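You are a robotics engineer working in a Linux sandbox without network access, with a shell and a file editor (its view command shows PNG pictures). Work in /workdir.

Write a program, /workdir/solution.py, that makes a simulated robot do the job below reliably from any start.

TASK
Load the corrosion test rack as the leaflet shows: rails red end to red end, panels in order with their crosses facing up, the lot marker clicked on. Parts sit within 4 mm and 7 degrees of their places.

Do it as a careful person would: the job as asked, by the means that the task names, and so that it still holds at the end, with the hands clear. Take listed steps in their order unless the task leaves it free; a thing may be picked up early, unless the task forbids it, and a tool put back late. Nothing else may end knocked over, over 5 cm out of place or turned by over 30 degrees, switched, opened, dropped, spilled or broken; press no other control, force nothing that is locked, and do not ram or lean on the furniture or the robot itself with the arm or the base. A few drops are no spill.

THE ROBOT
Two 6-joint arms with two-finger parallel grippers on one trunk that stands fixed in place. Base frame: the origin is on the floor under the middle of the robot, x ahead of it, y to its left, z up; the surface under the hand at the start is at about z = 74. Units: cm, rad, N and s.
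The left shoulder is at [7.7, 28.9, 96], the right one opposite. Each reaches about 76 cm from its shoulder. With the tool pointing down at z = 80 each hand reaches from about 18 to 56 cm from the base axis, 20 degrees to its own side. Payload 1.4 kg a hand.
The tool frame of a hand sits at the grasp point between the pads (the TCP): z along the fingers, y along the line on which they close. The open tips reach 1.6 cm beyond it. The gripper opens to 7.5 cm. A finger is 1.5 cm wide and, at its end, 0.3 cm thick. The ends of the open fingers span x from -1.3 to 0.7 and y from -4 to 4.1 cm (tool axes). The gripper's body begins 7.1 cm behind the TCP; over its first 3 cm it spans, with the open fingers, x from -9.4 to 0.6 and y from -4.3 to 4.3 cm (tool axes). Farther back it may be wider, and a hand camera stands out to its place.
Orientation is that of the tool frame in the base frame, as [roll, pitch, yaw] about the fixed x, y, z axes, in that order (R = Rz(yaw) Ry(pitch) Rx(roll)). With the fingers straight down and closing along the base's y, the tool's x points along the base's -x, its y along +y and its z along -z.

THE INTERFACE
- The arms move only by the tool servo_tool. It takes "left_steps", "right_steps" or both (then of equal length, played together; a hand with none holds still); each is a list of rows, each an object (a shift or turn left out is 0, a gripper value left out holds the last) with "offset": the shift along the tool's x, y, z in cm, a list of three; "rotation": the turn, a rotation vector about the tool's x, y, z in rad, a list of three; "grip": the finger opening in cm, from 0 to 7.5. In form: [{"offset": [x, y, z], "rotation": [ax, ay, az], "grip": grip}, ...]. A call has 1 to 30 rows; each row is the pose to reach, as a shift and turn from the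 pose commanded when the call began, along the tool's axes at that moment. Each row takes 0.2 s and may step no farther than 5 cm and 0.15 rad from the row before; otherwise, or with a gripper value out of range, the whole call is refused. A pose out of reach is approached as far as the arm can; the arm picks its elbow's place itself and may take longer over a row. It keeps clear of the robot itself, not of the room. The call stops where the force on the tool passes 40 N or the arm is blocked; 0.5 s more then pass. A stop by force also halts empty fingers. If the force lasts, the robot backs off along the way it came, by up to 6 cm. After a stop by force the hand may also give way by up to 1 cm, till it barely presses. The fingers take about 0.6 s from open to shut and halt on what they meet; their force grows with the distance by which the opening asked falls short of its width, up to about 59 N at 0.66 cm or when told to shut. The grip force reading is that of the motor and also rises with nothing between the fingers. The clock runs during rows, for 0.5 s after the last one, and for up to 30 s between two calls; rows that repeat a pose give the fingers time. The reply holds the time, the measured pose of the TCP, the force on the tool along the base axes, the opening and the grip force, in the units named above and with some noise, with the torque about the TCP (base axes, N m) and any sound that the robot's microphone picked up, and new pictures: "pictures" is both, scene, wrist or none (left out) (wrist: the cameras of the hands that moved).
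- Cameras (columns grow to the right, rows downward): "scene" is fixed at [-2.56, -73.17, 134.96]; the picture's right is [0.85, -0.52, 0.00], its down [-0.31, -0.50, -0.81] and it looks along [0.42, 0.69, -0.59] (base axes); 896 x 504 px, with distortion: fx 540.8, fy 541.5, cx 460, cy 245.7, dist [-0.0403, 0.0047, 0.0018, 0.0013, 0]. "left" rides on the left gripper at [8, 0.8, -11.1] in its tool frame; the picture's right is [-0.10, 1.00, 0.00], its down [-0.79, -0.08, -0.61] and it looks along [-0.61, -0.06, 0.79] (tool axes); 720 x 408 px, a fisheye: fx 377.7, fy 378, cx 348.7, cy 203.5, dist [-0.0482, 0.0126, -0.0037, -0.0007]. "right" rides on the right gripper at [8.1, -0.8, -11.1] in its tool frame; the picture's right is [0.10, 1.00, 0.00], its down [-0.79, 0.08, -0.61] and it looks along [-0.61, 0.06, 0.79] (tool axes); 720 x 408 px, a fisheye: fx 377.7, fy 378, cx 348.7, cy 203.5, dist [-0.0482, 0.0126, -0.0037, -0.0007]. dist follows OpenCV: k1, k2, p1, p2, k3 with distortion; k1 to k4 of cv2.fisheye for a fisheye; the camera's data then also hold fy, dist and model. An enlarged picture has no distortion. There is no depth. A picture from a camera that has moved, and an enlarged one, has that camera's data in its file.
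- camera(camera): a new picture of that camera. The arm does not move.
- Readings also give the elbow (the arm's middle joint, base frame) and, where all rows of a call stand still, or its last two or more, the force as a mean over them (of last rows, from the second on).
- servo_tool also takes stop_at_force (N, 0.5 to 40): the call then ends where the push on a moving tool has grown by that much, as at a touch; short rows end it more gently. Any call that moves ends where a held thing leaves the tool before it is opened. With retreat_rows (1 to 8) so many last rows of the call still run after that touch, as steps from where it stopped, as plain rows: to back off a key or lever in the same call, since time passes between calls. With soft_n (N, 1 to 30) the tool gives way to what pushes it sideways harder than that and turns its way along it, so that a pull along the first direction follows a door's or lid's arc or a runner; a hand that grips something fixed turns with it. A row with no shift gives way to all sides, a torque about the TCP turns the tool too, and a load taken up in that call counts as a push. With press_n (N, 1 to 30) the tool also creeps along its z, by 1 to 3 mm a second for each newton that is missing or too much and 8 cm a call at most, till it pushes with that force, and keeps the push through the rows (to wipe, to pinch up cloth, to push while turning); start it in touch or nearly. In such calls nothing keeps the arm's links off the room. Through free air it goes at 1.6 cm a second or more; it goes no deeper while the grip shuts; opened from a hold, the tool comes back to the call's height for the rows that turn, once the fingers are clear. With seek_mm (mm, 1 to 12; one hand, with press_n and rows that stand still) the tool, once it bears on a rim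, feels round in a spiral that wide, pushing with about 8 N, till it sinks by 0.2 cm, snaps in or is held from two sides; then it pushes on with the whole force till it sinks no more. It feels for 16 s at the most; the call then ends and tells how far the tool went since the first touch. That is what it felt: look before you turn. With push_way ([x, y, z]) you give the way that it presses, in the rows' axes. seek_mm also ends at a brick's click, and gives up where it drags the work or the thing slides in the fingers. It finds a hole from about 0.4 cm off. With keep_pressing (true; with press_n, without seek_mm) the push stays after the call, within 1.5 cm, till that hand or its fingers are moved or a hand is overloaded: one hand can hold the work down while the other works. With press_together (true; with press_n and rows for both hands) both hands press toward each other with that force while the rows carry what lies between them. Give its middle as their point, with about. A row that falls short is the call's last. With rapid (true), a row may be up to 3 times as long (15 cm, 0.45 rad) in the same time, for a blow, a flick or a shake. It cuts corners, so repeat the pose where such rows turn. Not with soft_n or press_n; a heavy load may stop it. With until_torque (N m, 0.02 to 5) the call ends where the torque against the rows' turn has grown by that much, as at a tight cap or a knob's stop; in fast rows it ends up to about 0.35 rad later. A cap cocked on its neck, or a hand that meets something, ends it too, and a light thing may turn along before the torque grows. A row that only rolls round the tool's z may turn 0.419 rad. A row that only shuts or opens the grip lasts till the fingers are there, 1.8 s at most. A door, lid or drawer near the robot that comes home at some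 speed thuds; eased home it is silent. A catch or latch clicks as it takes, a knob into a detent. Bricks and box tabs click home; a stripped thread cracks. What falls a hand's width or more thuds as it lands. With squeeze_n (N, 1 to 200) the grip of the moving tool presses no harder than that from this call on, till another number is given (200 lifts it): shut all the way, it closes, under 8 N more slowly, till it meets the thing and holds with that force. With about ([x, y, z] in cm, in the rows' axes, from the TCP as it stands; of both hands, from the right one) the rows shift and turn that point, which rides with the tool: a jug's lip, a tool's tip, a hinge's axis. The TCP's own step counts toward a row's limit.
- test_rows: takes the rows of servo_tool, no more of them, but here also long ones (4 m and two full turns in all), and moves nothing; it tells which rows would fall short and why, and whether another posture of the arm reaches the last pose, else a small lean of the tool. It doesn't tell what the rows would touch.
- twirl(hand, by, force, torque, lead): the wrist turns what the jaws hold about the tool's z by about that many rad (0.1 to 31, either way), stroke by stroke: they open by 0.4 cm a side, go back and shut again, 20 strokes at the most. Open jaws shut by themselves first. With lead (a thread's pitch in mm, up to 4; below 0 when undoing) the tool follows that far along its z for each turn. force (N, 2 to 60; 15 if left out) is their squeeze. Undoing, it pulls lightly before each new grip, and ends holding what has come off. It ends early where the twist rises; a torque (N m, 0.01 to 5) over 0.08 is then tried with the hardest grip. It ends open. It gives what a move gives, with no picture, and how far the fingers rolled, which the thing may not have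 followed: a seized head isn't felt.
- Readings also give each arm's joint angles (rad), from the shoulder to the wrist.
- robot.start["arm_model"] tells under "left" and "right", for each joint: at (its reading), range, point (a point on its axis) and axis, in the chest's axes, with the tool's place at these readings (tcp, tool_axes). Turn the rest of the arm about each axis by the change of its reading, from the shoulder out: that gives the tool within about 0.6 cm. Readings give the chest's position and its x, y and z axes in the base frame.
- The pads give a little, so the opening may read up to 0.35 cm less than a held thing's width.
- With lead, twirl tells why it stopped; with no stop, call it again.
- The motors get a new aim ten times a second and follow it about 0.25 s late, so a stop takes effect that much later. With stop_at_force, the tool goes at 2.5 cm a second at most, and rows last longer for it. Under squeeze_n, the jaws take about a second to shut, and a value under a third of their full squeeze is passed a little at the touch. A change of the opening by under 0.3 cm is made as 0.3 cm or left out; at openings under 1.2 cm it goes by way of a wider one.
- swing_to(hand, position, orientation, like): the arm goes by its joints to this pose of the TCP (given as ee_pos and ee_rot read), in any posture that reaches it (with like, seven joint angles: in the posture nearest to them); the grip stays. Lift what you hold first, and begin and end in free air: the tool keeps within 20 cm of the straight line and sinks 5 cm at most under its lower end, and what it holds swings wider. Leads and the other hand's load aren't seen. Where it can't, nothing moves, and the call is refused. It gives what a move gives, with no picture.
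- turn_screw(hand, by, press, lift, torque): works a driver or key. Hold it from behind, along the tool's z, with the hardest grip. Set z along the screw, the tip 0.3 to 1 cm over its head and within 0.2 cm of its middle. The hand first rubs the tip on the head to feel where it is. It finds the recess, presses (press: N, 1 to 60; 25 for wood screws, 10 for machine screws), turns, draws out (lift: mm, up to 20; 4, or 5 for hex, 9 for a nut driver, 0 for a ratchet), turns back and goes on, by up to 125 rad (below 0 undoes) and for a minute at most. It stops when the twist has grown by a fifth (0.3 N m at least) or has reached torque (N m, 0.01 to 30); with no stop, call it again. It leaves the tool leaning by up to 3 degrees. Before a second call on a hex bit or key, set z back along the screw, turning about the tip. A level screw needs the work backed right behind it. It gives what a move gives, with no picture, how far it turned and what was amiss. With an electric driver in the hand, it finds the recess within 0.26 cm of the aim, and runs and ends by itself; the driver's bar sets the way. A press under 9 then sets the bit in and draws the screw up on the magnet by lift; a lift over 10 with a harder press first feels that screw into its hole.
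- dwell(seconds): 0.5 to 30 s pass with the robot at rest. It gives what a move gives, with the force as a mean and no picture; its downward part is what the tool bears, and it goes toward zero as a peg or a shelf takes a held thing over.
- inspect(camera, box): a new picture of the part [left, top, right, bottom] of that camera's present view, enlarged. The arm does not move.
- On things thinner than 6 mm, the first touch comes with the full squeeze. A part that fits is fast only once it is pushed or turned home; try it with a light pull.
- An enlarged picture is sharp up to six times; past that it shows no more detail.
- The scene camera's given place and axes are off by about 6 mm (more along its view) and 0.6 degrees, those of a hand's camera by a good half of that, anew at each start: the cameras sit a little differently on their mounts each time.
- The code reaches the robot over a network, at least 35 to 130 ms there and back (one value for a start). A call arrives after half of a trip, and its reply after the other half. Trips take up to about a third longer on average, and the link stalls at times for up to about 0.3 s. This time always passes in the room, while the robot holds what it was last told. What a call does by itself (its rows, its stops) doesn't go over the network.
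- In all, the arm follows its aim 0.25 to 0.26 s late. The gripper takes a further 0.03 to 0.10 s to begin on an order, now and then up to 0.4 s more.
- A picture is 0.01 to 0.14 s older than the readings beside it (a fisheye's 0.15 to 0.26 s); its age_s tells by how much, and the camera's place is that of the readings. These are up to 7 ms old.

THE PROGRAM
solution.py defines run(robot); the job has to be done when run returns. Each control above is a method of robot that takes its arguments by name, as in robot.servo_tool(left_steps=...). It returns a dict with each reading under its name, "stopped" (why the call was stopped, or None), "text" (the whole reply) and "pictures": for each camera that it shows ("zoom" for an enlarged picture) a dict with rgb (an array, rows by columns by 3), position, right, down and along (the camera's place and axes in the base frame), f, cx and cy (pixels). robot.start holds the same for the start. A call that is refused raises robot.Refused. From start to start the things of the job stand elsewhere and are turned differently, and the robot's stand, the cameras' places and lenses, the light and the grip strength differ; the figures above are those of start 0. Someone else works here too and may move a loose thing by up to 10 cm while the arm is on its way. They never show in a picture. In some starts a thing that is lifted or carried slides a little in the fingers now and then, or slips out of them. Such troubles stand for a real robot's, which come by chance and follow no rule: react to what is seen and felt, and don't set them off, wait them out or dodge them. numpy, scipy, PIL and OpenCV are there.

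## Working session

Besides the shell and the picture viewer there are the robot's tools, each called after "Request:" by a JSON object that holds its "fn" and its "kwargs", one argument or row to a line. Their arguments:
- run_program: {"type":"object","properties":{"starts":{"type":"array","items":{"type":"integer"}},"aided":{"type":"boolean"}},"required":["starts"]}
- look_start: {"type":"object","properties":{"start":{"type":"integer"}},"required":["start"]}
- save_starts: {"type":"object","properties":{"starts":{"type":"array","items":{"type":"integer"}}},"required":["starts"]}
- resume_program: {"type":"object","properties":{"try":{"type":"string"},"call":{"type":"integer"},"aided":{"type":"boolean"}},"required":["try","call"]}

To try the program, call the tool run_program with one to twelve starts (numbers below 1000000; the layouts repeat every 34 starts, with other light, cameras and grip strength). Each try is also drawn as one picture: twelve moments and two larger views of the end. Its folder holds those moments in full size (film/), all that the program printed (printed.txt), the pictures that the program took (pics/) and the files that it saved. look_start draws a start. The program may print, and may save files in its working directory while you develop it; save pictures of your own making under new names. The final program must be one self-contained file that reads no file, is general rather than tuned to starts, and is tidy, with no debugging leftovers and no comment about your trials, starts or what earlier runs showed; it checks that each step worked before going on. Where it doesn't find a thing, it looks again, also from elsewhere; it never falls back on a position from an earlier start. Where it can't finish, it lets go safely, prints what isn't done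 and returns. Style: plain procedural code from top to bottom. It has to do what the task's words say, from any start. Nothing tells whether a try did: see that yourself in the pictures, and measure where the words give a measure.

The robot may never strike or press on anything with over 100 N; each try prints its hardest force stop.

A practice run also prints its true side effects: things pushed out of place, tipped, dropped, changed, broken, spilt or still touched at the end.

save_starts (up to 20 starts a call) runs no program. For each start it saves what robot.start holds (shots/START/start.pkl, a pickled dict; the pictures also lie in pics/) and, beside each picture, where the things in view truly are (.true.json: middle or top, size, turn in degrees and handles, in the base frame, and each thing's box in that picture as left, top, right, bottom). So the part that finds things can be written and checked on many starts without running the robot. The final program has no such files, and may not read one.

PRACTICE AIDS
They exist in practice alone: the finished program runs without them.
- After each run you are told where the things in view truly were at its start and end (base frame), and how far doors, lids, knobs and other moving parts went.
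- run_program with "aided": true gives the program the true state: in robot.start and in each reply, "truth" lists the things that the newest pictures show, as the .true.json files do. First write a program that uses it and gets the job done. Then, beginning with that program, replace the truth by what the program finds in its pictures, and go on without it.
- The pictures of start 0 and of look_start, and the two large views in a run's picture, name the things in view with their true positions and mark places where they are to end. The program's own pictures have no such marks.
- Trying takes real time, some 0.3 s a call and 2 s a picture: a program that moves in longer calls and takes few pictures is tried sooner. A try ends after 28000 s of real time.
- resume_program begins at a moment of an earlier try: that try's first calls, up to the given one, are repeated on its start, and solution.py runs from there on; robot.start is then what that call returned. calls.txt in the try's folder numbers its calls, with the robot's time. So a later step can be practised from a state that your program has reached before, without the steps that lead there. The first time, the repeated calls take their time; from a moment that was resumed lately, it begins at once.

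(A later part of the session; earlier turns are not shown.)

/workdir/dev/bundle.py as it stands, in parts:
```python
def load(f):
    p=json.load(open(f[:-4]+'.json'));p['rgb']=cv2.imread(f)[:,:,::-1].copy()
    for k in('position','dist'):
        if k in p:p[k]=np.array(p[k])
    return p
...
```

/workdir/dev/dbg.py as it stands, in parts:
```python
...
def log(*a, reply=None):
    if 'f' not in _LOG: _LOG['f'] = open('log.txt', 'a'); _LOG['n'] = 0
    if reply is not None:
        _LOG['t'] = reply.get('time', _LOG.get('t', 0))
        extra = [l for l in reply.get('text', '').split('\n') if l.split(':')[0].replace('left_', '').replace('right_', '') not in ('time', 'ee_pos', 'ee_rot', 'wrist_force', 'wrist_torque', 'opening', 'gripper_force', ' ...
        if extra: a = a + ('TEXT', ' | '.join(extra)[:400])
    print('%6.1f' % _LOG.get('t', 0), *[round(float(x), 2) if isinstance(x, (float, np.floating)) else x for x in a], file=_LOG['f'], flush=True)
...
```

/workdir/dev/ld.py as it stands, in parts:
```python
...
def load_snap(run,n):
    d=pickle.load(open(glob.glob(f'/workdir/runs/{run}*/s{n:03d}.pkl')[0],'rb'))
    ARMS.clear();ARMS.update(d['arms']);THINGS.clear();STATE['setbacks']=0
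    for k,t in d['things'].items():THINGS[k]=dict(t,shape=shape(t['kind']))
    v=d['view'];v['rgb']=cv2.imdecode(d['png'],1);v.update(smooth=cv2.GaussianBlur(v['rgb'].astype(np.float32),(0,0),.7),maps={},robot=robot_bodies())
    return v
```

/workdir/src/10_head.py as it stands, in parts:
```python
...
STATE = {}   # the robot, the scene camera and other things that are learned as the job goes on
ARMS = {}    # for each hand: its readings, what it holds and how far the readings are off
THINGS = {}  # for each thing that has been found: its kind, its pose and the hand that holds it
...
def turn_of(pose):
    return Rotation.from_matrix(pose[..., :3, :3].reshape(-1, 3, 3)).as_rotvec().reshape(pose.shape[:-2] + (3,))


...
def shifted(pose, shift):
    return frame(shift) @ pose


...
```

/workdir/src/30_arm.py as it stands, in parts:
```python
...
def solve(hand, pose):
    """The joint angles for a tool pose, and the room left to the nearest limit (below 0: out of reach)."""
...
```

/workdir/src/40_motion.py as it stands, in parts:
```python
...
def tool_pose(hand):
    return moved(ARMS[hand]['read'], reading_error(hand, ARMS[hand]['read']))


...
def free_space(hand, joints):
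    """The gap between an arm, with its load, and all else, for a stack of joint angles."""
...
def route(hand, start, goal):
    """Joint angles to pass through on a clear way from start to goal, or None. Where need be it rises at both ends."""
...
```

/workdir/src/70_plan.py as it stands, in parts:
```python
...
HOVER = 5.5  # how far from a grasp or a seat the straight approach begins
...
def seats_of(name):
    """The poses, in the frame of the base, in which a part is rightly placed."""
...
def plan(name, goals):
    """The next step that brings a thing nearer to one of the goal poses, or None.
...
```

View /workdir/my/m.png

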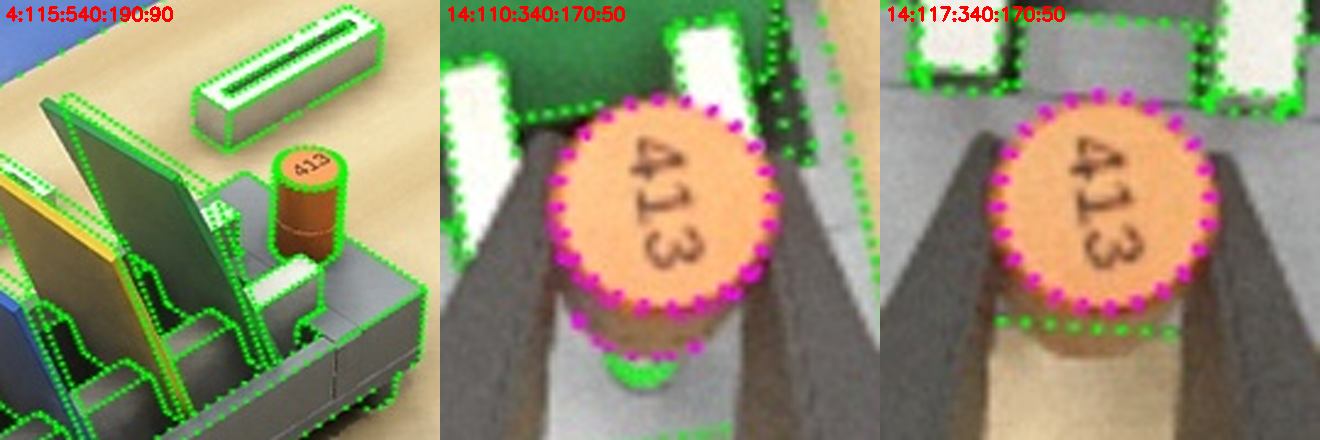

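```bash
cd /workdir && sed -n 678,731p runs/016_start4/log.txt | grep -v "locate" | cut -c1-140; sed -n 6,31p src/60_find.py >/dev/null; sed -n 48,68p src/60_find.py
```

```text
 498.6 STEP green place left 0.23 None 
 505.6   servo left 26 F [ 2.2 -6.5 -0.5] op 0.22 lag [-0.22  0.18 -0.27  0.69  0.45 -0.42]
 505.6  snap 87 look left cpu 161.7 wall 2045.32
 505.6   match green edges 0.86 0.89 56 colours 0.96 26 [ 0.01  0.   -0.    0.02 -0.03  0.01]
 505.6   hold green [ 0.05  0.01 -0.04 -0.02  0.    0.04]
 505.6   match base edges 0.56 0.56 954 colours 0.95 20 [-0.01 -0.01  0.    0.    0.   -0.14]
 505.6 stage 0 [-0.31  0.05  2.97] [-0.3   0.99  0.25] error 0.33
 507.9   servo left 3 F [ 1.3 -1.7  0.2] op 0.22 lag [-0.14  0.07  0.05  0.17  0.18 -0.15]
 507.9  snap 88 look left cpu 162.11 wall 2051.17
 507.9  zoom scene 0.68 [ 0.1  -0.21  0.03]
 507.9  snap 89 zoom scene cpu 162.33 wall 2053.26
 507.9   match green edges 0.64 0.82 101 colours 0.99 71 [ 0.14 -0.17 -0.45 -0.04 -0.04  0.03]
 507.9   hold green [ 0.3   0.01  0.4  -0.   -0.05  0.01]
 507.9   match base edges 0.62 0.62 1806 colours 0.98 52 [-0.    0.01  0.    0.    0.   -0.1 ]
 507.9 stage 1 [-0.1   0.13  0.86] [0.01 0.09 0.03] error 0.17
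 510.7   servo left 1 F [-0.8  3.6  0. ] op 0.22 lag [-0.08  0.05  0.02  0.09  0.12 -0.16]
 511.9   servo left 1 F [-2.   5.  -1.3] op 0.22 lag [-0.02  0.06  0.05  0.1   0.12 -0.16]
 513.1   servo left 1 F [-2.5  5.3 -0.4] op 0.22 lag [-0.02 -0.02 -0.01  0.1   0.13 -0.22]
 513.1  snap 90 look left cpu 162.87 wall 2062.57
 513.1   match green edges 0.85 0.87 57 colours 1.0 26 [ 0.   -0.    0.    0.   -0.02  0.  ]
 513.1   hold green [ 0.3   0.    0.4  -0.   -0.06  0.02]
 513.1   match base edges 0.58 0.58 1097 colours 0.97 35 [ 0.   -0.    0.    0.    0.    0.08]
 513.1 stage 2 [-0.03 -0.08 -0.  ] [-0.16  0.06 -0.36] error 0.09
 515.1   servo left 1 F [-2.7  9.7 -0.7] op 0.22 lag [-0.04 -0.04 -0.03  0.08 -0.08 -0.16]
 516.3   servo left 1 F [-2.4  6.3 -1.1] op 0.22 lag [-0.02  0.02 -0.01  0.21  0.09 -0.08]
 517.5   servo left 1 F [0.6 0.2 0.4] op 0.22 lag [-0.04 -0.02  0.01 -0.1   0.03  0.07]
 517.5  snap 91 look left cpu 163.3 wall 2071.32
 517.5   match green edges 0.83 0.84 57 colours 1.0 26 [ 0.    0.   -0.    0.02 -0.02  0.01]
 517.5   hold green [ 0.3   0.    0.4  -0.01 -0.09  0.03]
 517.5   match base edges 0.57 0.57 1102 colours 0.97 33 [ 0.   -0.    0.    0.    0.    0.02]
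 517.5 stage 3 [ 0.04 -0.04  0.  ] [-0.05 -0.13  0.06] error 0.06
 520.0   servo left 3 F [-1.4  3.1 -0.1] op 0.22 lag [-0.05 -0.    0.06 -0.03  0.02 -0.1 ]
 521.6   servo left 3 F [-1.3  3.6 -0.4] op 0.22 lag [ 0.03  0.02  0.03 -0.16  0.06  0.01]
 523.2   servo left 3 F [-0.7  4.2  0.5] op 0.22 lag [ 0.    0.03  0.08 -0.29  0.1   0.  ]
 524.9   servo left 3 F [-2.9  7.3  2.3] op 0.22 lag [ 0.06  0.02  0.24 -0.27  0.01  0.12]
 524.9  snap 92 look left cpu 163.74 wall 2088.57
 524.9   match green edges 0.77 0.79 57 colours 1.0 26 [-0.    0.   -0.    0.    0.02 -0.01]
 524.9   hold green [ 0.3   0.01  0.4  -0.02 -0.07  0.03]
 524.9   match base edges 0.59 0.59 1080 colours 1.0 39 [-0.    0.    0.    0.    0.    0.16]
 524.9 inserted [ 0.11 -0.02  0.33] [-0.07 -0.51 -0.38]
 527.5 grip left 1.2 None op 1.22 F [-2.7  6.7  1.1] 0.0
 529.3   servo left 4 F [ 1.5 -5.4 -0.9] op 1.22 lag [ 0.08 -0.22  0.1  -0.68 -0.39  0.21]
 531.1   servo left 4 F [-3.   7.6 -0.4] op 1.22 lag [ 0.05 -0.16  0.05 -0.49 -0.44  0.09]
 531.1  snap 93 look left cpu 164.18 wall 2099.77
 531.1   match base edges 0.57 0.57 938 colours 0.94 17 [0.02 0.   0.   0.   0.   0.14]
 531.1   match green edges 0.85 0.9 68 colours 0.94 34 [ 0.   -0.08  0.03 -1.08  0.24  0.75]
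 531.1 seat check green True [-0.   -0.02  0.  ] 1.08
 531.1 STEP marker pick right 4.41 1.8 [ 0.97  0.    0.26 -1.07  0.   -0.14]

def spots_of(thing):
    """Points on a thing's surface, with their normals and paints."""
    def make():
        found, corners = [], thing['shape']['points']
        for origin in 100 * unit(np.array(block(-1, 1, -1.1, 1.1, -1.2, 1.2) + list(np.eye(3)) + list(-np.eye(3)))):
            rays = unit(RANDOM.uniform(corners.min(0), corners.max(0), (24, 3)) - origin)
            depth, normal, paint, owner = cast(origin, rays, [dict(shape=thing['shape'], pose=np.eye(4))])
            found.append([part[owner == 0] for part in (origin + rays * depth[:, None], normal, paint)])
        return [np.concatenate(parts) for parts in zip(*found)]
    points, normals, paints = cached(('spots', thing['kind']), make)
    return points, normals, np.where(paints == 'coat', thing['name'], paints)


def showing(view, thing, points, normals):
    """The pixels of points on a thing, and which of them can be seen."""
    points, origin = apply(thing['pose'], points), view['pose'][:3, 3]
    pixels, rays = project(view, points), unit(points - origin)
    facing = (normals @ thing['pose'][:3, :3].T * rays).sum(1) < -0.2
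    return pixels, facing & inside(view, pixels) & (cast(origin, rays, scene_of(view, [thing]))[0] > norm(points - origin, axis=1) - 0.1)
```

```bash
cd /workdir && grep -n "snap" runs/016_start4/log.txt | awk '$2>600 && $2<660' | cut -c1-40 | tr '\n' ';'; ./sm 016 4:89 4:92 4:93 4:105 4:110 4:113
```

```text
795: 600.4  snap 103 look right cpu 168.;802: 607.6  snap 104 look right cpu 168.;808: 614.1  snap 105 look right cpu 169.;815: 616.9  snap 106 look right cpu 169.;817: 616.9  snap 107 zoom scene cpu 170.;826: 622.1  snap 108 look right cpu 170.;835: 627.2  snap 109 look right cpu 171.;844: 633.5  snap 110 look right cpu 171.;852: 640.5  snap 111 look right cpu 172.;858: 644.0  snap 112 look right cpu 172.;864: 650.0   servo right 3 F [ 0.7 -3.8 ;868: 654.3  snap 113 look right cpu 172.;874: 658.6  snap 114 look scene cpu 173.;876: 658.6  snap 115 zoom scene cpu 173.;
```

View /workdir/my/m.png

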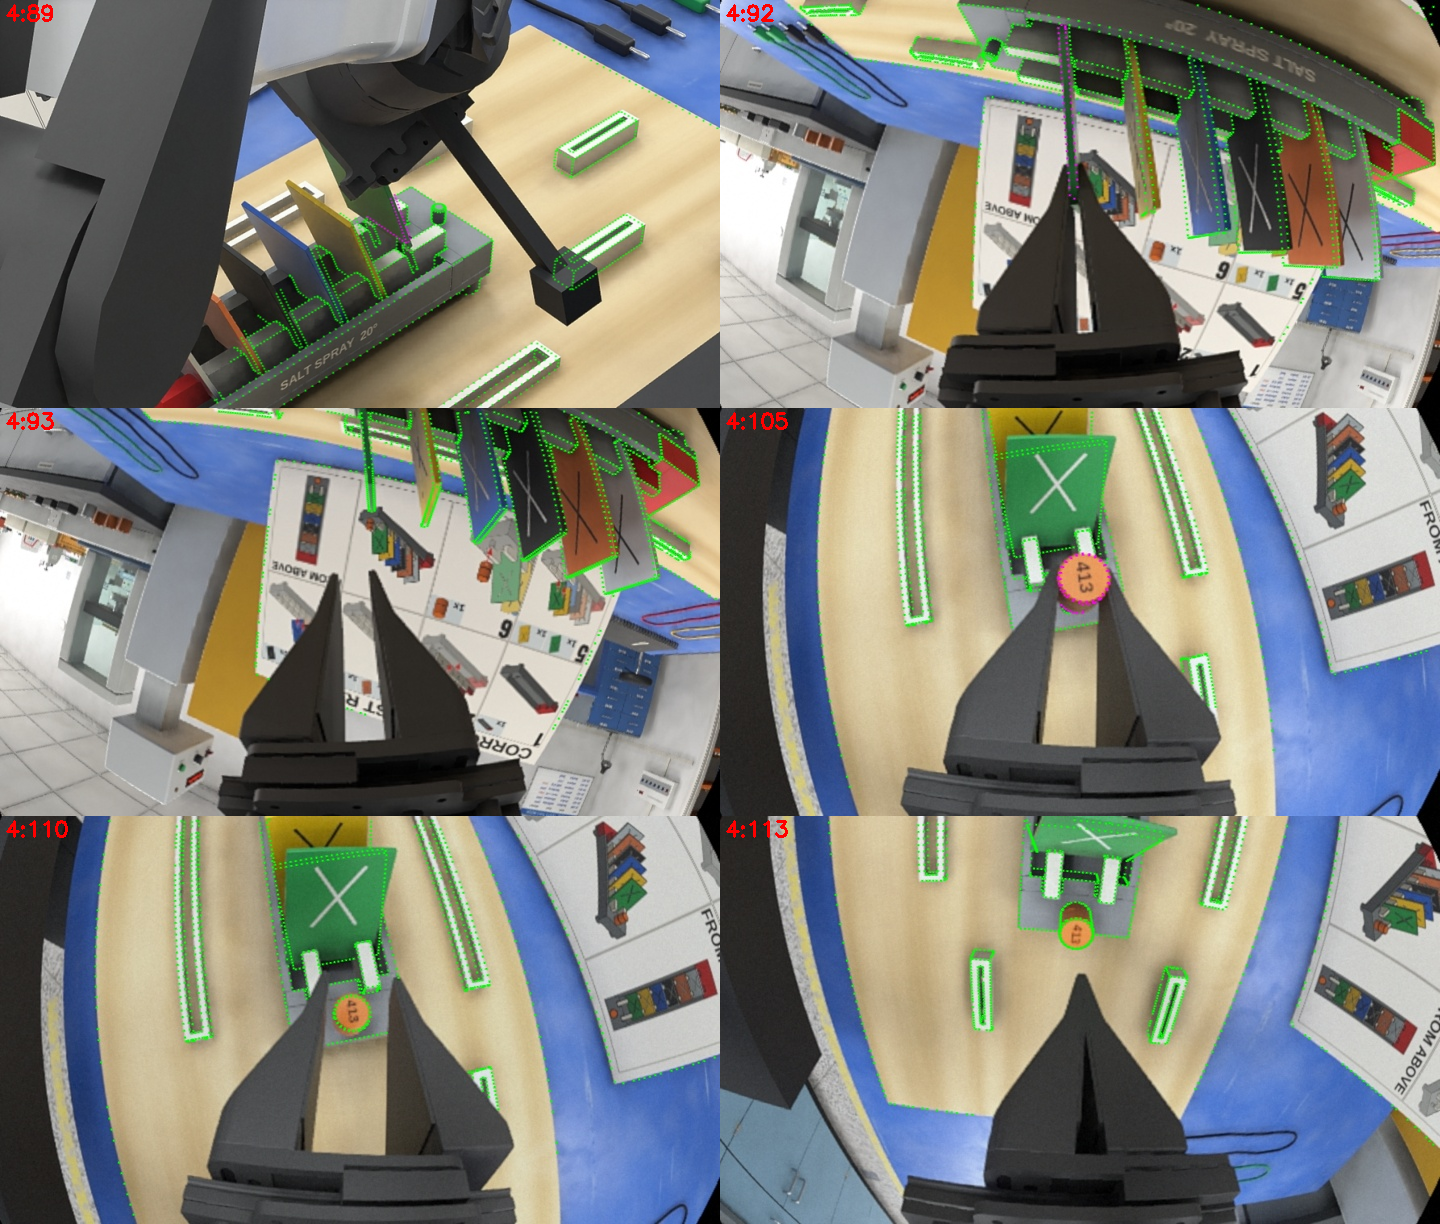

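```bash
cd /workdir && ./crop 016 4:89:490:270:60 4:87:360:110:110 4:88:360:110:110; grep -h "  hold " runs/016_*/log.txt | wc -l; python3 - <<'EOF'
import glob,re,numpy as np
for f in sorted(glob.glob('/workdir/runs/01[56]_*/log.txt')):
    prev=None
    for l in open(f):
        if ' closing ' in l: prev=None
        m=re.match(r'\s*([\d.]+)\s+hold (\D+) \[(.*)\]',l)
        if m:
            v=np.array(m[3].split(),float)
            if prev is not None and (np.abs(v-prev)[:3].max()>0.13 or np.abs(v-prev)[3:].max()>1.5): print(f[14:25],m[1],m[2],(v-prev).round(2),last[10:70].strip())
            prev=v
        last=l
EOF
```

```text
395
015_start14 247.0 zinc [ 0.09 -0.   -0.21 -0.03 -0.21 -0.05] atch zinc edges 0.73 0.82 195 colours 0.79 178 [-0.16  0.04
015_start26 272.3 black [ 0.31 -0.01  0.45 -0.03 -1.91 -0.01] atch black edges 0.54 0.82 198 colours 0.98 173 [ 0.06 -0.17
015_start3/ 68.3 first rail [-0.03  0.   -0.01  0.    2.62 -0.01] atch first rail edges 0.64 0.81 251 colours 0.78 49 [-0.   -
015_start4/ 59.7 first rail [ 0.03 -0.01 -0.07  0.    4.25 -0.03] atch first rail edges 0.48 0.7 93 colours 0.86 42 [ 0.01 -0.
015_start5/ 69.7 first rail [ 0.   -0.01 -0.07 -0.02  3.42 -0.01] atch first rail edges 0.63 0.74 98 colours 0.46 13 [-0.01  0
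015_start5/ 186.8 zinc [ 0.09 -0.01 -0.2  -0.04 -0.32 -0.04] atch zinc edges 0.69 0.8 201 colours 0.83 191 [-0.14  0.03
015_start5/ 245.1 copper [ 0.07 -0.01  0.24  0.03 -1.51 -0.04] atch copper edges 0.6 0.79 198 colours 0.92 197 [ 0.12 -0.09
016_start14 517.8 green [ 0.03  0.02 -0.14 -0.05  0.21 -0.01] atch green edges 0.7 0.3 198 colours 0.97 196 [-0.13  0.05
016_start14 526.9 green [-0.19 -0.01  0.1   0.05 -2.58 -0.09] atch green edges 0.72 0.8 74 colours 0.85 47 [ 0.53 -0.01  0
016_start14 645.6 marker [-1.100e-01  0.000e+00  3.500e-01 -1.000e-02  1.045e+01 -1.000e-02] atch marker edges 0.54 0.64 71 colours 0.69 36 [ 0.08  0.28
016_start15 622.3 marker [ 0.16 -0.02 -0.33 -0.   -3.37 -0.01] atch marker edges 0.38 0.58 175 colours 0.98 166 [-0.06 -0.1
016_start15 648.4 marker [-0.11  0.    0.18 -0.01  3.15 -0.03] atch marker edges 0.59 0.71 92 colours 0.98 54 [ 0.14  0.08
016_start15 695.6 marker [ 0.1  -0.02 -0.22 -0.   -3.71 -0.02] atch marker edges 0.46 0.6 170 colours 0.98 169 [-0.06 -0.13
016_start15 701.1 marker [-0.1   0.02  0.22  0.    2.18  0.02] atch marker edges 0.53 0.6 92 colours 0.98 54 [ 0.06  0.13 -
016_start22 345.5 black [ 0.04  0.   -0.16 -0.08  0.49 -0.03] atch black edges 0.59 0.3 199 colours 0.88 192 [-0.17  0.05
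016_start22 483.2 yellow [ 0.07  0.   -0.17 -0.07  0.33 -0.05] atch yellow edges 0.64 0.36 195 colours 0.83 189 [-0.18  0.0
016_start23 591.2 green [ 0.01 -0.01 -0.14  0.    0.2   0.  ] atch green edges 0.7 0.27 201 colours 0.95 188 [-0.1  -0.05
016_start23 704.6 marker [ 0.1   0.   -0.17  0.   -0.45 -0.01] atch marker edges 0.56 0.69 104 colours 0.52 75 [ 0.01  0.06
016_start29 188.2 first rail [ 0.16  0.03 -0.2   0.13  1.09  0.16] atch first rail edges 0.63 0.7 118 colours 1.0 23 [ 0.04  0.
016_start29 212.1 first rail [-0.13 -0.01  0.17 -0.05 -0.8  -0.1 ] atch first rail edges 0.75 0.83 325 colours 0.99 146 [-0.02
016_start29 281.2 second rail [ 0.09 -0.01 -0.19  0.01  0.89  0.01] atch second rail edges 0.54 0.63 98 colours 0.93 45 [ 0.01 -
016_start29 619.0 yellow [ 0.11 -0.01 -0.26 -0.05 -0.05 -0.02] atch yellow edges 0.61 0.77 197 colours 0.87 190 [-0.17  0.0
016_start4/ 444.3 yellow [-0.15  0.02  0.17  0.16  0.35  0.17] atch yellow edges 0.73 0.81 205 colours 0.65 177 [ 0.11 -0.0
016_start4/ 507.9 green [ 0.25  0.    0.44  0.02 -0.05 -0.03] atch green edges 0.64 0.82 101 colours 0.99 71 [ 0.14 -0.17
```

View /workdir/my/m.png

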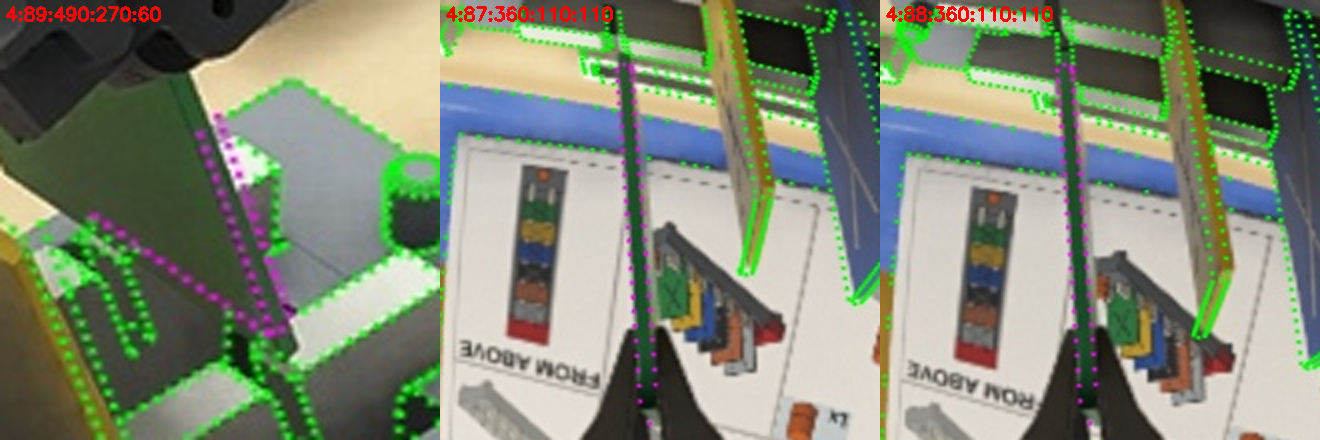

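```bash
cd /workdir && grep -n "STEP\|SETB" runs/016_start15/log.txt | head -16 | cut -c1-130; echo; grep "STEP\|SETB\|closing\|grip right 0\|TEXT" runs/016_start26/log.txt | head -24| cut -c1-130; echo; grep -B3 "SETB" runs/016_start23/log.txt | cut -c1-150; echo; grep -B22 "SETB" runs/016_start29/log.txt | grep -v "locate\|match"| cut -c1-130; echo; grep "servo" runs/016_start7/log.txt | cut -c1-330;  grep -B6 -A1 "closing" runs/016_start26/log.txt | sed -n 9,20p | cut -c1-130
```

```text
94:  58.7 STEP first rail pick right 1.96 0.8 [ 0.26  0.   -0.97  5.83  0.    2.64]
96:  60.8 SETBACK no clear way for the right hand
97:  60.8 STEP first rail pick right 1.96 0.8 [ 0.    0.   -1.   -5.57  0.    2.66]
99:  61.9 SETBACK no clear way for the right hand
100:  61.9 STEP first rail pick right 2.36 0.8 [ 0.    0.   -1.   -5.57  0.    2.66]
102:  63.0 SETBACK no clear way for the right hand
103:  63.0 STEP first rail pick right 2.4 0.8 [ 0.    0.   -1.   -8.47  0.    2.66]
105:  64.1 SETBACK no clear way for the right hand
106:  64.1 STEP first rail pick right 2.8 0.8 [ 0.26  0.   -0.97 -5.76  0.    2.64]
108:  65.2 SETBACK no clear way for the right hand
109:  65.2 STEP first rail pick right 2.51 0.8 [ 0.    0.   -1.    6.01  0.    2.66]
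134:  89.8 STEP first rail place right 0.37 None 
193: 136.6 STEP second rail pick right 0.97 0.8 [ 0.    0.   -1.   -5.57  0.    2.66]
218: 160.2 STEP second rail place right 0.49 None 
277: 204.8 STEP zinc pick right 0.43 0.3 [ 0.    0.5  -0.87  0.   -0.35  7.01]
303: 229.5 STEP zinc place right 0.1 None 

  19.3 STEP first rail pick right 2.53 0.8 [ 0.    0.   -1.   -2.68  0.    2.66]
  77.4 closing first rail [ 0.09  0.11  0.05  0.05  0.06 -0.13]
  80.0 grip right 0 None op 0.7 F [-2.7 -1.7  1.1] 57.9
  83.0 STEP first rail place right 1.89 None 
 131.6 STEP second rail pick right 2.49 0.8 [ 0.    0.   -1.   -2.68  0.    2.66]
 156.1 closing second rail [-0.    0.   -0.12 -0.17 -0.09 -0.14]
 158.3 grip right 0 None op 0.0 F [ 0.1  0.4 -1. ] 41.8
 160.4 SETBACK the fingers missed the second rail
 162.9 STEP second rail pick right 2.73 0.8 [ 0.    0.   -1.   -5.57  0.    2.66]
 177.0 SETBACK the second rail lies otherwise than thought
 180.2 STEP second rail pick right 2.68 0.8 [ 0.    0.   -1.   -5.57  0.    2.66]
 195.8 closing second rail [-0.05  0.07 -0.02  0.15  0.18 -0.01]
 198.0 grip right 0 None op 0.0 F [ 2.4 -0.5 -0.4] 44.1
 200.1 SETBACK the fingers missed the second rail
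 202.6 STEP second rail pick right 2.99 0.8 [ 0.26  0.   -0.97 -2.86  0.    2.64]
 218.5 closing second rail [-0.01  0.05  0.08  0.36 -0.02 -0.08]
 220.7 grip right 0 None op 0.0 F [-0.8 -0.3  1.7] 43.8
 223.2 SETBACK the fingers missed the second rail
 225.8 STEP second rail pick right 3.38 0.8 [ 0.    0.   -1.   -2.68  0.    2.66]
 239.6 closing second rail [-0.    0.01  0.09 -0.02 -0.08 -0.11]
 242.4 grip right 0 None op 0.0 F [ 1.4 -0.7  0.4] 44.7
 244.2 SETBACK the fingers missed the second rail
 246.7 STEP second rail pick right 3.05 0.8 [ 0.26  0.   -0.97 -2.86  0.    2.64]
 262.8 closing second rail [ 0.   -0.04 -0.05 -0.02  0.05  0.07]

 283.8   match copper edges 0.68 0.77 48 colours 0.0 26 [-0.68  0.15  0.   -0.11 -0.54  0.31]
 283.8   match copper edges 0.62 0.5 31 colours 0.0 26 [-0.    0.   -0.   -0.   -0.   -0.11]
 283.8   match blue edges 0.38 0.38 48 colours 0.65 37 [ 0.02  0.02  0.    0.   -0.    0.01]
 283.8 SETBACK the blue is not where it was

 192.7 stage 3 [-0.05  0.05  0.14] [-0.07 -0.13  0.33] error 0.12
 194.6   servo left 1 F [-1.1  0.4 -0.7] op 0.71 lag [ 0.07  0.06 -0.14  0.05  0.09  0.05]
 195.7   servo left 1 F [-1.6  2.2 -0.4] op 0.71 lag [ 0.05  0.    0.14 -0.06  0.08 -0.07]
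 197.3   servo left 1 F [ 3.  -1.6 -0.3] op 0.71 lag [-0.03  0.04 -0.13 -0.06 -0.11  0.  ]
 197.3  snap 21 look left cpu 142.16 wall 1133.95
 197.3   hold first rail [ 0.21  0.02 -0.23  0.14  1.51  0.16]
 197.3 stage 4 [-0.09  0.05 -0.2 ] [-0.02 -0.07 -0.04] error 0.11
 199.4   servo left 2 F [ 0.4 -1.3  1. ] op 0.71 lag [ 0.04 -0.01  0.22 -0.1  -0.04 -0.1 ]
 200.8   servo left 2 F [-0.3  0.9  1. ] op 0.71 lag [ 0.05 -0.11  0.22 -0.25 -0.07 -0.21]
 202.4   servo left 3 F [ 3.5 -5.1 -0.2] op 0.71 lag [ 0.05 -0.22 -0.03 -0.24 -0.33 -0.34]
 203.8   servo left 2 F [-3.5  3.6 -0.6] op 0.71 lag [ 0.05 -0.19  0.21 -0.43 -0.29 -0.07]
 205.2   servo left 2 F [-4.   4.7  1.9] op 0.71 lag [ 0.09 -0.31  0.45 -0.9  -0.06  0.03]
 205.2  snap 22 look left cpu 142.61 wall 1150.92
 205.2   hold first rail [ 0.21  0.01 -0.23  0.14  1.47  0.18]
 205.2 inserted [0.1  0.1  1.68] [ 0.16 -1.12  0.1 ]
 208.4   servo left 7 F [0.  0.5 0.5] op 0.71 lag [ 0.04 -0.09 -0.03  0.01 -0.19 -0.12]
 208.4 SETBACK the first rail did not go in

  39.4   servo left 28 F [-1.4  6.1  1.6] op 7.5 lag [-0.08 -0.05  0.05 -0.01  0.12  0.14]
  45.3   servo left 2 F [ 0.2 -1.  -0.2] op 7.5 lag [ 0.08 -0.07 -0.02 -0.07  0.11  0.21]
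  62.5   servo right 12 F [ 1.9 -3.9  0.6] op 7.47 lag [-0.26  0.16 -0.08 -0.1  -0.01 -0.2 ]
 117.6   servo right 11 F [ 0.9 -3.1  1.8] op 7.47 lag [ 0.01 -2.69  2.91  3.82  5.62 -9.96] TEXT right hand out of reach, approached as far as the arm can: row 9 (row 9: the arm would meet the robot's body; short by 1.8 cm and 0.087 rad)
 120.8   servo right 11 F [-2.5  3.6 -1.4] op 7.47 lag [-1.93 -2.32  1.91  3.45  4.88 -8.92]
--
 152.7   servo right 3 F [-0.4 -0.5  1. ] op 2.63 lag [-0.02 -0.01 -0.06  0.01  0.13 -0.08]
 154.3   servo right 3 F [0.9 0.8 2. ] op 2.63 lag [-0.09 -0.02  0.    0.01  0.27 -0.02]
 154.3  locate right 0.66 [ 0.05 -0.06  0.02  0.07 -0.1  -0.27]
 154.3  snap 20 look right cpu 143.26 wall 1401.54
 154.3   match second rail edges 0.62 0.67 160 colours 0.05 20 [-0.02  0.05 -0.   -0.   -0.   -0.15]
 156.1   servo right 1 F [-3.8 -1.   1.1] op 2.63 lag [-0.    0.   -0.12  0.09  0.17 -0.14]
 156.1 closing second rail [-0.    0.   -0.12 -0.17 -0.09 -0.14]
 158.3 grip right 0 None op 0.0 F [ 0.1  0.4 -1. ] 41.8
--
 192.5   servo right 3 F [-1.1 -0.6  1.8] op 2.59 lag [-0.02  0.05  0.11 -0.23 -0.23 -0.06]
 194.0   servo right 3 F [-3.3 -1.   0.7] op 2.59 lag [-0.17  0.08 -0.03 -0.29 -0.11 -0.03]
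```

```bash
cd /workdir && grep "guess.*rail\|THING.*rail" runs/016_start26/log.txt | head -12 | cut -c1-130; grep -B8 "SETB" runs/016_start23/log.txt | grep snap;  grep -B30 "SETB" runs/016_start7/log.txt | grep "search\|snap"; grep "search\|snap" runs/016_start7/log.txt | cut -c1-100; ./sm 016 26:2 26:18 26:20 23:45 7:1 7:5
```

```text
  19.3    guess first rail 0.8 [27.11 -8.63 75.21] [-0.  0.  1.] edges 0.75 colours 0.98
  19.3    guess first rail 0.77 [46.15 -8.84 75.2 ] [-0. -0.  1.] edges 0.86 colours 0.94
  19.3    guess first rail 0.57 [44.5  -7.21 75.6 ] [ 1.   -0.02 -0.  ] edges 0.36 colours 0.55
  19.3    guess second rail 0.8 [27.11 -8.63 75.21] [-0.  0.  1.] edges 0.74 colours 0.98
  19.3    guess second rail 0.48 [46.15 -8.84 75.2 ] [-0. -0.  1.] edges 0.86 colours 0.94
  19.3    guess second rail 0.43 [25.26 -6.48 75.61] [ 1.   -0.04 -0.  ] edges 0.25 colours 0.56
  19.3 THING first rail [46.15 -8.81 77.01] [ 0.02 -0.03 89.34] False 0.0
  19.3 THING second rail [46.15 -8.81 77.01] [ 0.02 -0.03 89.34] False 0.0
 322.9 THING first rail [38.13 -8.85 78.56] [ -0.    -0.   -90.59] False 0.0
 283.8  snap 48 look left cpu 148.01 wall 1667.8
  62.5  snap 1 look scene cpu 98.18 wall -0.0
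  62.5  snap 2 zoom scene cpu 98.38 wall 2.58
  62.5  snap 3 zoom scene cpu 98.57 wall 6.22
  62.5  snap 4 zoom scene cpu 98.77 wall 9.47
  62.5  snap 5 zoom scene cpu 114.01 wall 65.7
```

View /workdir/my/m.png

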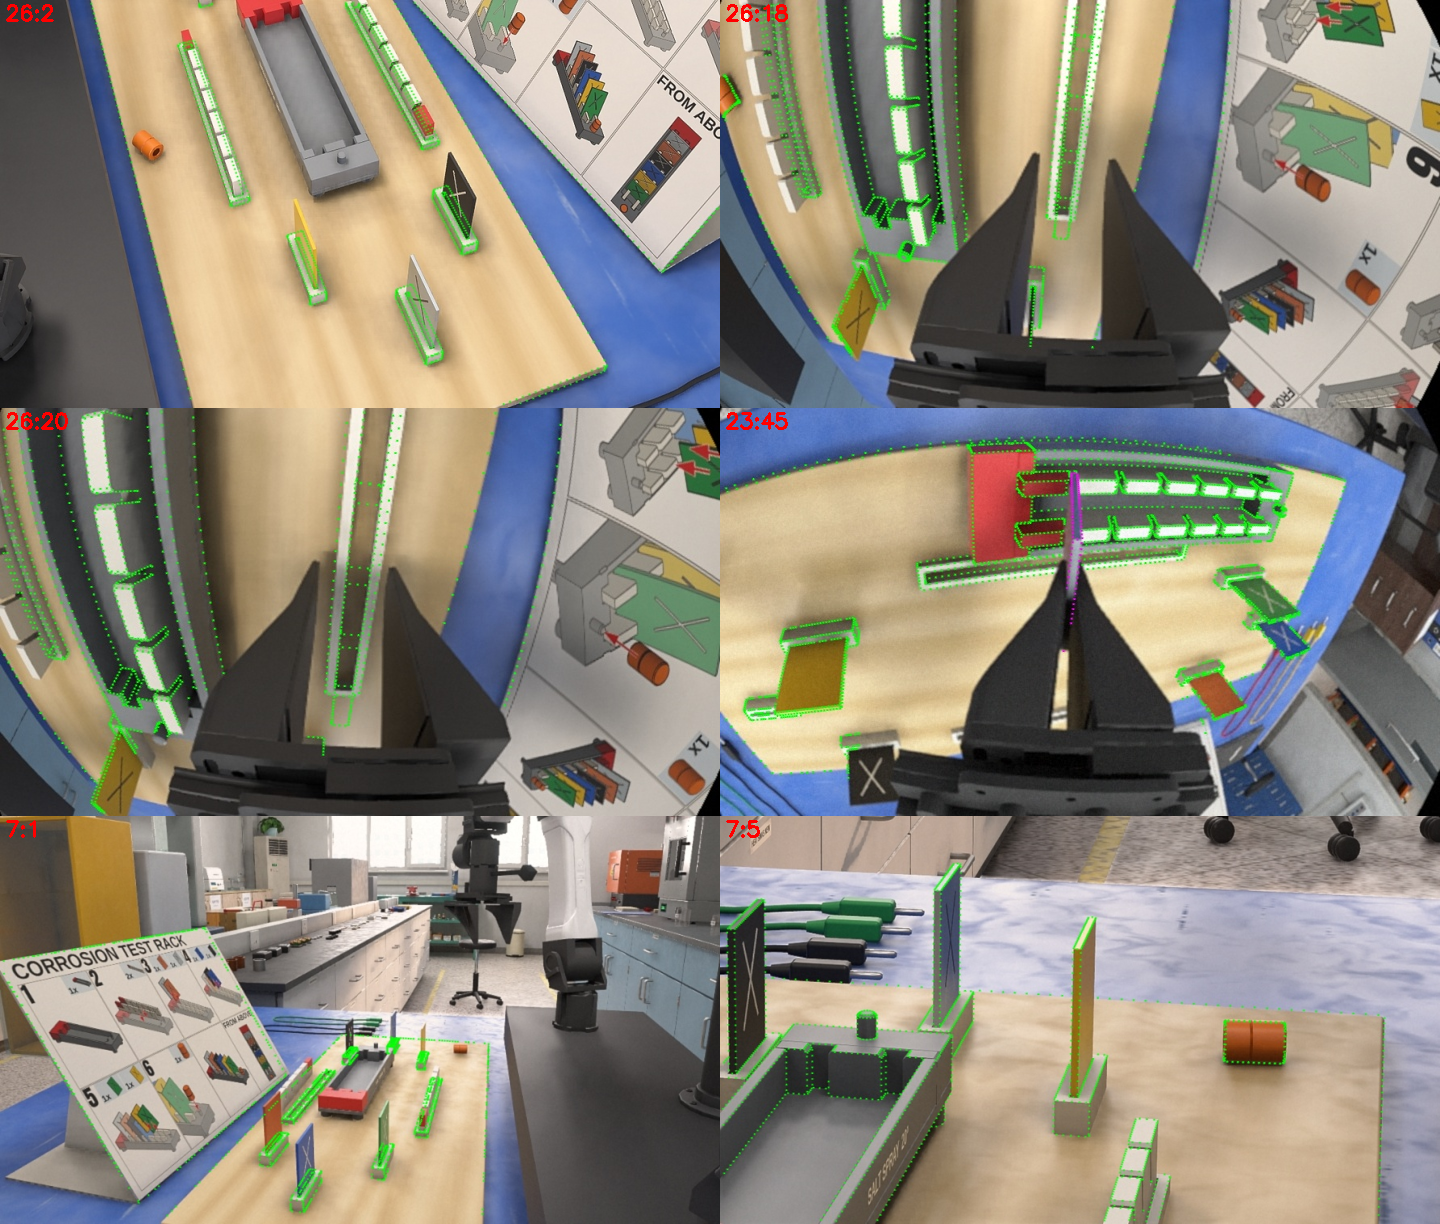

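```bash
cd /workdir && ls shots | head -3; ls shots/1; python3 -c "
import json;d=json.load(open('shots/1/pics/000_scene.true.json'));print(str(d)[:700])"; cat dev/ld.py dev/rs.py dev/ed.py; cat dev/t9.py; cat dev/t10.py; cat dev/lib.py
```

```text
0
1
10
pics
start.pkl
{'time_s': 0.0, 'things': [{'name': 'panel rack base', 'centre': [47.4, -9.0, 77.4], 'size': [25.0, 6.6, 4.4], 'yaw': -91.0, 'tilt': 0, 'foot_top_z': [75.2, 79.6], 'box': [397, 205, 504, 335]}, {'name': 'slotted rail', 'centre': [37.9, -8.9, 76.7], 'size': [20.0, 0.8, 3.0], 'yaw': -91.0, 'tilt': 0, 'foot_top_z': [75.2, 78.2], 'box': [473, 243, 532, 343]}, {'name': 'slotted rail', 'centre': [56.9, -9.1, 76.7], 'size': [20.0, 0.8, 3.0], 'yaw': 89.0, 'tilt': 0, 'foot_top_z': [75.2, 78.2], 'box': [371, 201, 436, 293]}, {'name': 'zinc plated test panel', 'centre': [48.1, -36.0, 78.9], 'size': [0.3, 5.0, 7.5], 'yaw': 179.0, 'tilt': 0, 'foot_top_z': [75.2, 82.7], 'box': [511, 134, 526, 173]}, {'nam
exec(open('/workdir/dev/lib.py').read())
def load_snap(run,n):
    d=pickle.load(open(glob.glob(f'/workdir/runs/{run}*/s{n:03d}.pkl')[0],'rb'))
    ARMS.clear();ARMS.update(d['arms']);THINGS.clear();STATE['setbacks']=0
    for k,t in d['things'].items():THINGS[k]=dict(t,shape=shape(t['kind']))
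    v=d['view'];v['rgb']=cv2.imdecode(d['png'],1);v.update(smooth=cv2.GaussianBlur(v['rgb'].astype(np.float32),(0,0),.7),maps={},robot=robot_bodies())
    return v
def restore(robot, run, n):
    import glob
    d = _pk.load(open(glob.glob(f'/workdir/runs/{run}*/s{n:03d}.pkl')[0], 'rb'))
    ARMS.clear(); ARMS.update(d['arms']); THINGS.clear(); STATE.update(d.get('state', {})); STATE.update(robot=robot, setbacks=0)
    for k, t in d['things'].items(): THINGS[k] = dict(t, shape=shape(t['kind']))
def sub(f,a,b):
    f='/workdir/src/'+[n for n in __import__('os').listdir('/workdir/src') if n.startswith(f)][0]
    s=open(f).read();assert s.count(a)==1,(f,s.count(a),a);open(f,'w').write(s.replace(a,b))
def func(f,name,new):
    import re
    f='/workdir/src/'+[n for n in __import__('os').listdir('/workdir/src') if n.startswith(f)][0]
    s=open(f).read();m=re.search(r'^def %s\(.*?(?=^\S|\Z)'%name,s[:0]+s,re.S|re.M)
    a=m.start();m2=re.search(r'^\S',s[a+4:][s[a+4:].index('\n'):],re.M)
    b=a+4+s[a+4:].index('\n')+m2.start() if m2 else len(s)
    open(f,'w').write(s[:a]+(new.strip('\n')+('\n\n\n' if m2 else '\n') if new else '')+s[b:])
exec(open('/workdir/dev/lib.py').read())
LOGS=[]
def log(*a,**k): LOGS.append(' '.join(str(round(float(x),2)) if isinstance(x,(float,np.floating)) else str(x) for x in a))
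for s in map(int,sys.argv[2:]):
    t0=time.time();LOGS.clear();st=pickle.load(open(f'shots/{s}/start.pkl','rb'));setup(st);W=load_truth(s)
    V=[make_view(c,st['pictures'][c],given_pose(st['pictures'][c])) for c in('scene','left','right')]
    if not spot_board(V):print(s,'NO BOARD',LOGS);continue
    out=[LOGS[0].split(']')[0][6:]];S=W['board']['pose']@inv(THINGS['board']['pose']);out.append('b%.1f'%apart(W['board']['pose'],THINGS['board']['pose'])[0])
    V=[v for v in V if align_camera(v,doubt_of(.8,.04 if v['fisheye'] else .012))>.5];out.append('v%d'%len(V))
    spot_leaflet(V);out.append('leaf'+LOGS[-1].split()[1]+('/%.1f'%apart(S@THINGS['leaflet']['pose'],W['leaflet']['pose'])[0] if any('leaflet' in t['name'] for t in truth_list(s)) else ''))
    spot_in_holders(V)
    for n in('base',)+RAILS+('marker',):spot(n,V)
    for n in('base',)+RAILS+PANELS+('marker',):
        if n not in THINGS:out.append('MISSING-'+n);continue
        t=THINGS[n];read_marks(V,t);P=S@t['pose'];c=lambda p:apply(p,[t['shape']['points'].mean(0)])[0]
        Q=min((W[m]['pose'] for m in(RAILS if n in RAILS else [n])),key=lambda q:norm(c(q)-c(P)))
        d=norm(c(P)-c(Q));a=np.degrees(apart(P,Q)[1] if n!='marker' else np.arccos(P[:3,2]@Q[:3,2]))
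        if d>.3 or (a>3 and n!='marker' and t.get('sure',True)):out.append('%s:%.1f/%.0f%s'%(n,d,a,'' if t.get('sure',True) else '?'))
    print(s,*out,'%.0fs'%(time.time()-t0),flush=True)
    if sys.argv[1]=='v':print(*LOGS,sep='\n');mont([draw(v) for v in V],2,'my/m.png')
exec(open('/workdir/dev/lib.py').read())
def desc(st,name):
    t=''
    if 'grasp' in st:
        g=st['grasp'];t='%s%d'%({.3:'f',.8:'f',5:'e',3:'t',1.8:'',6.55:''}[st['width']],round(np.degrees(np.arccos(-g[2,2]))))
        if 'lean' in st and name in RAILS and st['lean'][1,2]:t+='~%d'%abs(np.degrees(st['lean'][1,2]))
    return {'pick':st['hand'][0].upper(),'place':'','rest':'_','hand over':'>'}[st['do']]+t
for s in map(int,sys.argv[1:]):
    t0=time.time();st=pickle.load(open(f'shots/{s}/start.pkl','rb'));setup(st);STATE['setbacks']=0
    for n,t in load_truth(s).items():THINGS[n]=new_thing(n,t['pose'])
    THINGS['marker']['pose']=frame(THINGS['marker']['pose'][:3,3],RANDOM.uniform(0,6.3)*Z)@frame(turn=np.pi/2*Y)
    out=[]
    for name in ('base',)*(not base_is_steady())+RAILS+PANELS+('marker',):
        th=THINGS[name];txt='';goals=steady_poses() if name=='base' else THINGS['base']['pose']@seats_of(name)
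        for k in range(8):
            p=plan(name,goals)
            if p is None:txt+='!!!';th.update(pose=goals[0],hand=None,seated=True);break
            txt+=desc(p,name)
            if k==0:c=p['cost']
            if p['do']=='pick':th.update(hand=p['hand'],hold=inv(p['grasp']),width=p['width']);ARMS[p['hand']]['opening']=p['width']
            elif p['do']=='hand over':th.update(hand=OTHER[p['hand']],hold=inv(p['grasp']),width=p['width']);ARMS[th['hand']]['opening']=p['width']
            else:
                if name=='base':txt+='base%.1f'%apart(th['pose'],p['goal'])[0]
                th.update(hand=None,pose=p['goal'],seated=p['do']=='place' and name!='base')
                if p['do']=='place':break
        out.append(txt)
    print(s,*out,'%.0fs'%(time.time()-t0),flush=True)
import glob,json,pickle,sys,time,re
sys.path.insert(0,'/workdir/dev')
from mont import mont
for f in sorted(glob.glob('/workdir/src/*.py')): exec(compile(open(f).read(),f,'exec'))
np.set_printoptions(precision=2,suppress=True,linewidth=170)
def truth_list(s):
    T={}
    for c in ['scene','right','left']:
        for t in json.load(open(f'/workdir/shots/{s}/pics/000_{c}.true.json'))['things']: T[(t['name'],tuple(t['centre']))]=t
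    return list(T.values())
def truth_things(L):
    W={};rails=list(RAILS)
    def P(t,dz,extra=np.eye(4)): return frame(t['centre'],np.radians(t['yaw'])*Z)@extra@frame((0,0,-dz))
    for t in L:
        n=t['name']
        if 'rack base' in n: W['base']=('base',P(t,2.2,frame(turn=-np.radians(t['tilt'])*X)))
        elif 'rail' in n: W[rails.pop(0)]=('rail',P(t,1.5,frame(turn=np.radians(t['tilt'])*X)))
        elif 'test panel' in n: W[n.split()[0]]=('panel',P(t,3.7))
        elif 'marker' in n: W['marker']=('marker',P(t,0,frame(turn=-np.radians(t['tilt'])*X)@frame(turn=Z*np.pi/2)))
        elif 'leaflet' in n: W['leaflet']=('leaflet',frame((*t['centre'][:2],74),np.radians(t['yaw']+90)*Z)@frame((-9.65,0,0)))
    if all(p in W for p in PANELS):
        A=np.array([complex(*h) for h in PANEL_HOLDERS]);B=np.array([complex(*W[p][1][:2,3]) for p in PANELS])
        r=((B-B.mean())*np.conj(A-A.mean())).sum();r/=abs(r);c=B.mean()-r*A.mean()
        W['board']=('board',frame((c.real,c.imag,BOARD_Z),np.angle(r)*Z))
        if 'leaflet' not in W: W['leaflet']=('leaflet',W['board'][1]@frame((21,0,-1.2)))
    return {n:dict(kind=k,pose=p,hand=None) for n,(k,p) in W.items()}
def log(*a,**k): pass
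def setup(st):
    ARMS.clear();THINGS.clear()
    for h in HANDS: ARMS[h]=dict(normal=np.eye(22),sum=np.zeros(22),model=np.zeros(22),fix=np.eye(4),rest=np.zeros(6))
    note(st)
def load_truth(s):
    W=truth_things(truth_list(s))
    for t in W.values():t['shape']=shape(t['kind'])
    return W
def draw(v,movers=None,col=(0,255,0),scale=1):
    im=cv2.resize(v['rgb'][:,:,::-1],None,fx=scale,fy=scale,interpolation=cv2.INTER_CUBIC);p=visible_edges(v,movers or list(THINGS.values()))[0]
    for u in (project(v,p)+.5)*scale-.5: cv2.circle(im,(int(u[0]*16+.5),int(u[1]*16+.5)),14,col,-1,cv2.LINE_AA,4)
    return im
def loadpic(f):
    p=json.load(open(f[:-4]+'.json'));p['rgb']=cv2.imread(f)[:,:,::-1].copy();return p
```

```bash
cd /workdir && cat > dev/t11.py <<'EOF'
exec(open('/workdir/dev/ld.py').read())
import pickle
def full(run,n):
    v=load_snap(run,n);d=pickle.load(open(glob.glob(f'/workdir/runs/{run}*/s{n:03d}.pkl')[0],'rb'));STATE.update(d['state']);return v
full('016_start15',5 if len(glob.glob('runs/016_start15/s005.pkl')) else 4)
print(list(THINGS), tool_pose('right')[:3,3],tool_pose('left')[:3,3], THINGS['leaflet']['pose'][:3,3], turn_of(THINGS['leaflet']['pose']))
name='first rail'
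for k in range(4):
    STATE['setbacks']=k
    st=plan(name,THINGS['base']['pose']@seats_of(name))
    goal=shifted(THINGS[name]['pose']@st['lean']@st['grasp'],HOVER*Z)
    h=st['hand'];ARMS[h]['opening']=2.6
    q,room=solve(h,goal);print(h,goal[:3,3],goal[:3,0],goal[:3,2],q,room,free_space(h,q[None]),solve(h,tool_pose(h))[0], route(h,solve(h,tool_pose(h))[0],q) is not None)
EOF
python3 dev/t11.py; grep "snap" runs/016_start15/log.txt | head -7; ls runs/016_start7/film | head -20
```

```text
['board', 'leaflet', 'zinc', 'copper', 'black', 'blue', 'yellow', 'green', 'base', 'first rail', 'second rail', 'marker'] [ 19.92 -54.93  98.04] [19.99 55.05 98.08] [ 67.78 -17.66  74.03] [-0.    0.   -0.13]
right [ 61.81 -17.21  83.32] [0.02 0.97 0.26] [ 0.11  0.25 -0.96] [0.08 1.39 0.24 1.38 1.32 1.7 ] -0.03732283577747282 [3.63] [-1.05  0.22  1.58  1.34  1.58 -0.05] True
right [ 61.81 -17.21  83.32] [0.02 0.97 0.26] [ 0.11  0.25 -0.96] [0.08 1.39 0.24 1.38 1.32 1.7 ] -0.03732283577747282 [3.63] [-1.05  0.22  1.58  1.34  1.58 -0.05] True
right [ 61.55 -17.2   83.28] [-0.01  0.97  0.25] [ 0.2   0.25 -0.95] [0.08 1.11 0.81 0.99 1.34 1.7 ] 0.2104420926519346 [3.44] [-1.05  0.22  1.58  1.34  1.58 -0.05] True
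right [ 61.81 -17.21  83.32] [0.02 0.97 0.26] [ 0.11  0.25 -0.96] [0.08 1.39 0.24 1.38 1.32 1.7 ] -0.03732283577747282 [3.63] [-1.05  0.22  1.58  1.34  1.58 -0.05] True
  15.7  snap 1 look scene cpu 3.64 wall -0.0
  15.7  snap 2 zoom scene cpu 3.8 wall 1.65
  15.7  snap 3 zoom scene cpu 3.96 wall 3.33
  15.7  snap 4 zoom scene cpu 4.13 wall 5.41
  15.7  snap 5 zoom scene cpu 41.64 wall 272.52
  15.7  snap 6 zoom scene cpu 42.05 wall 287.3
  15.7  snap 7 zoom scene cpu 42.47 wall 289.94
00_0s.png
01_26s.png
02_26s.png
03_39s.png
04_45s.png
05_62s.png
06_62s.png
07_81s.png
08_114s.png
09_121s.png
10_121s.png
11_121s.png
```

```bash
cd /workdir && python3 - <<'EOF'
import cv2,glob
f=sorted(glob.glob('runs/016_start7/film/*'))
cv2.imwrite('my/m.png',cv2.resize(cv2.imread(f[-1]),None,fx=.8,fy=.8));print(f[-1])
EOF
```

```text
runs/016_start7/film/11_121s.png
```

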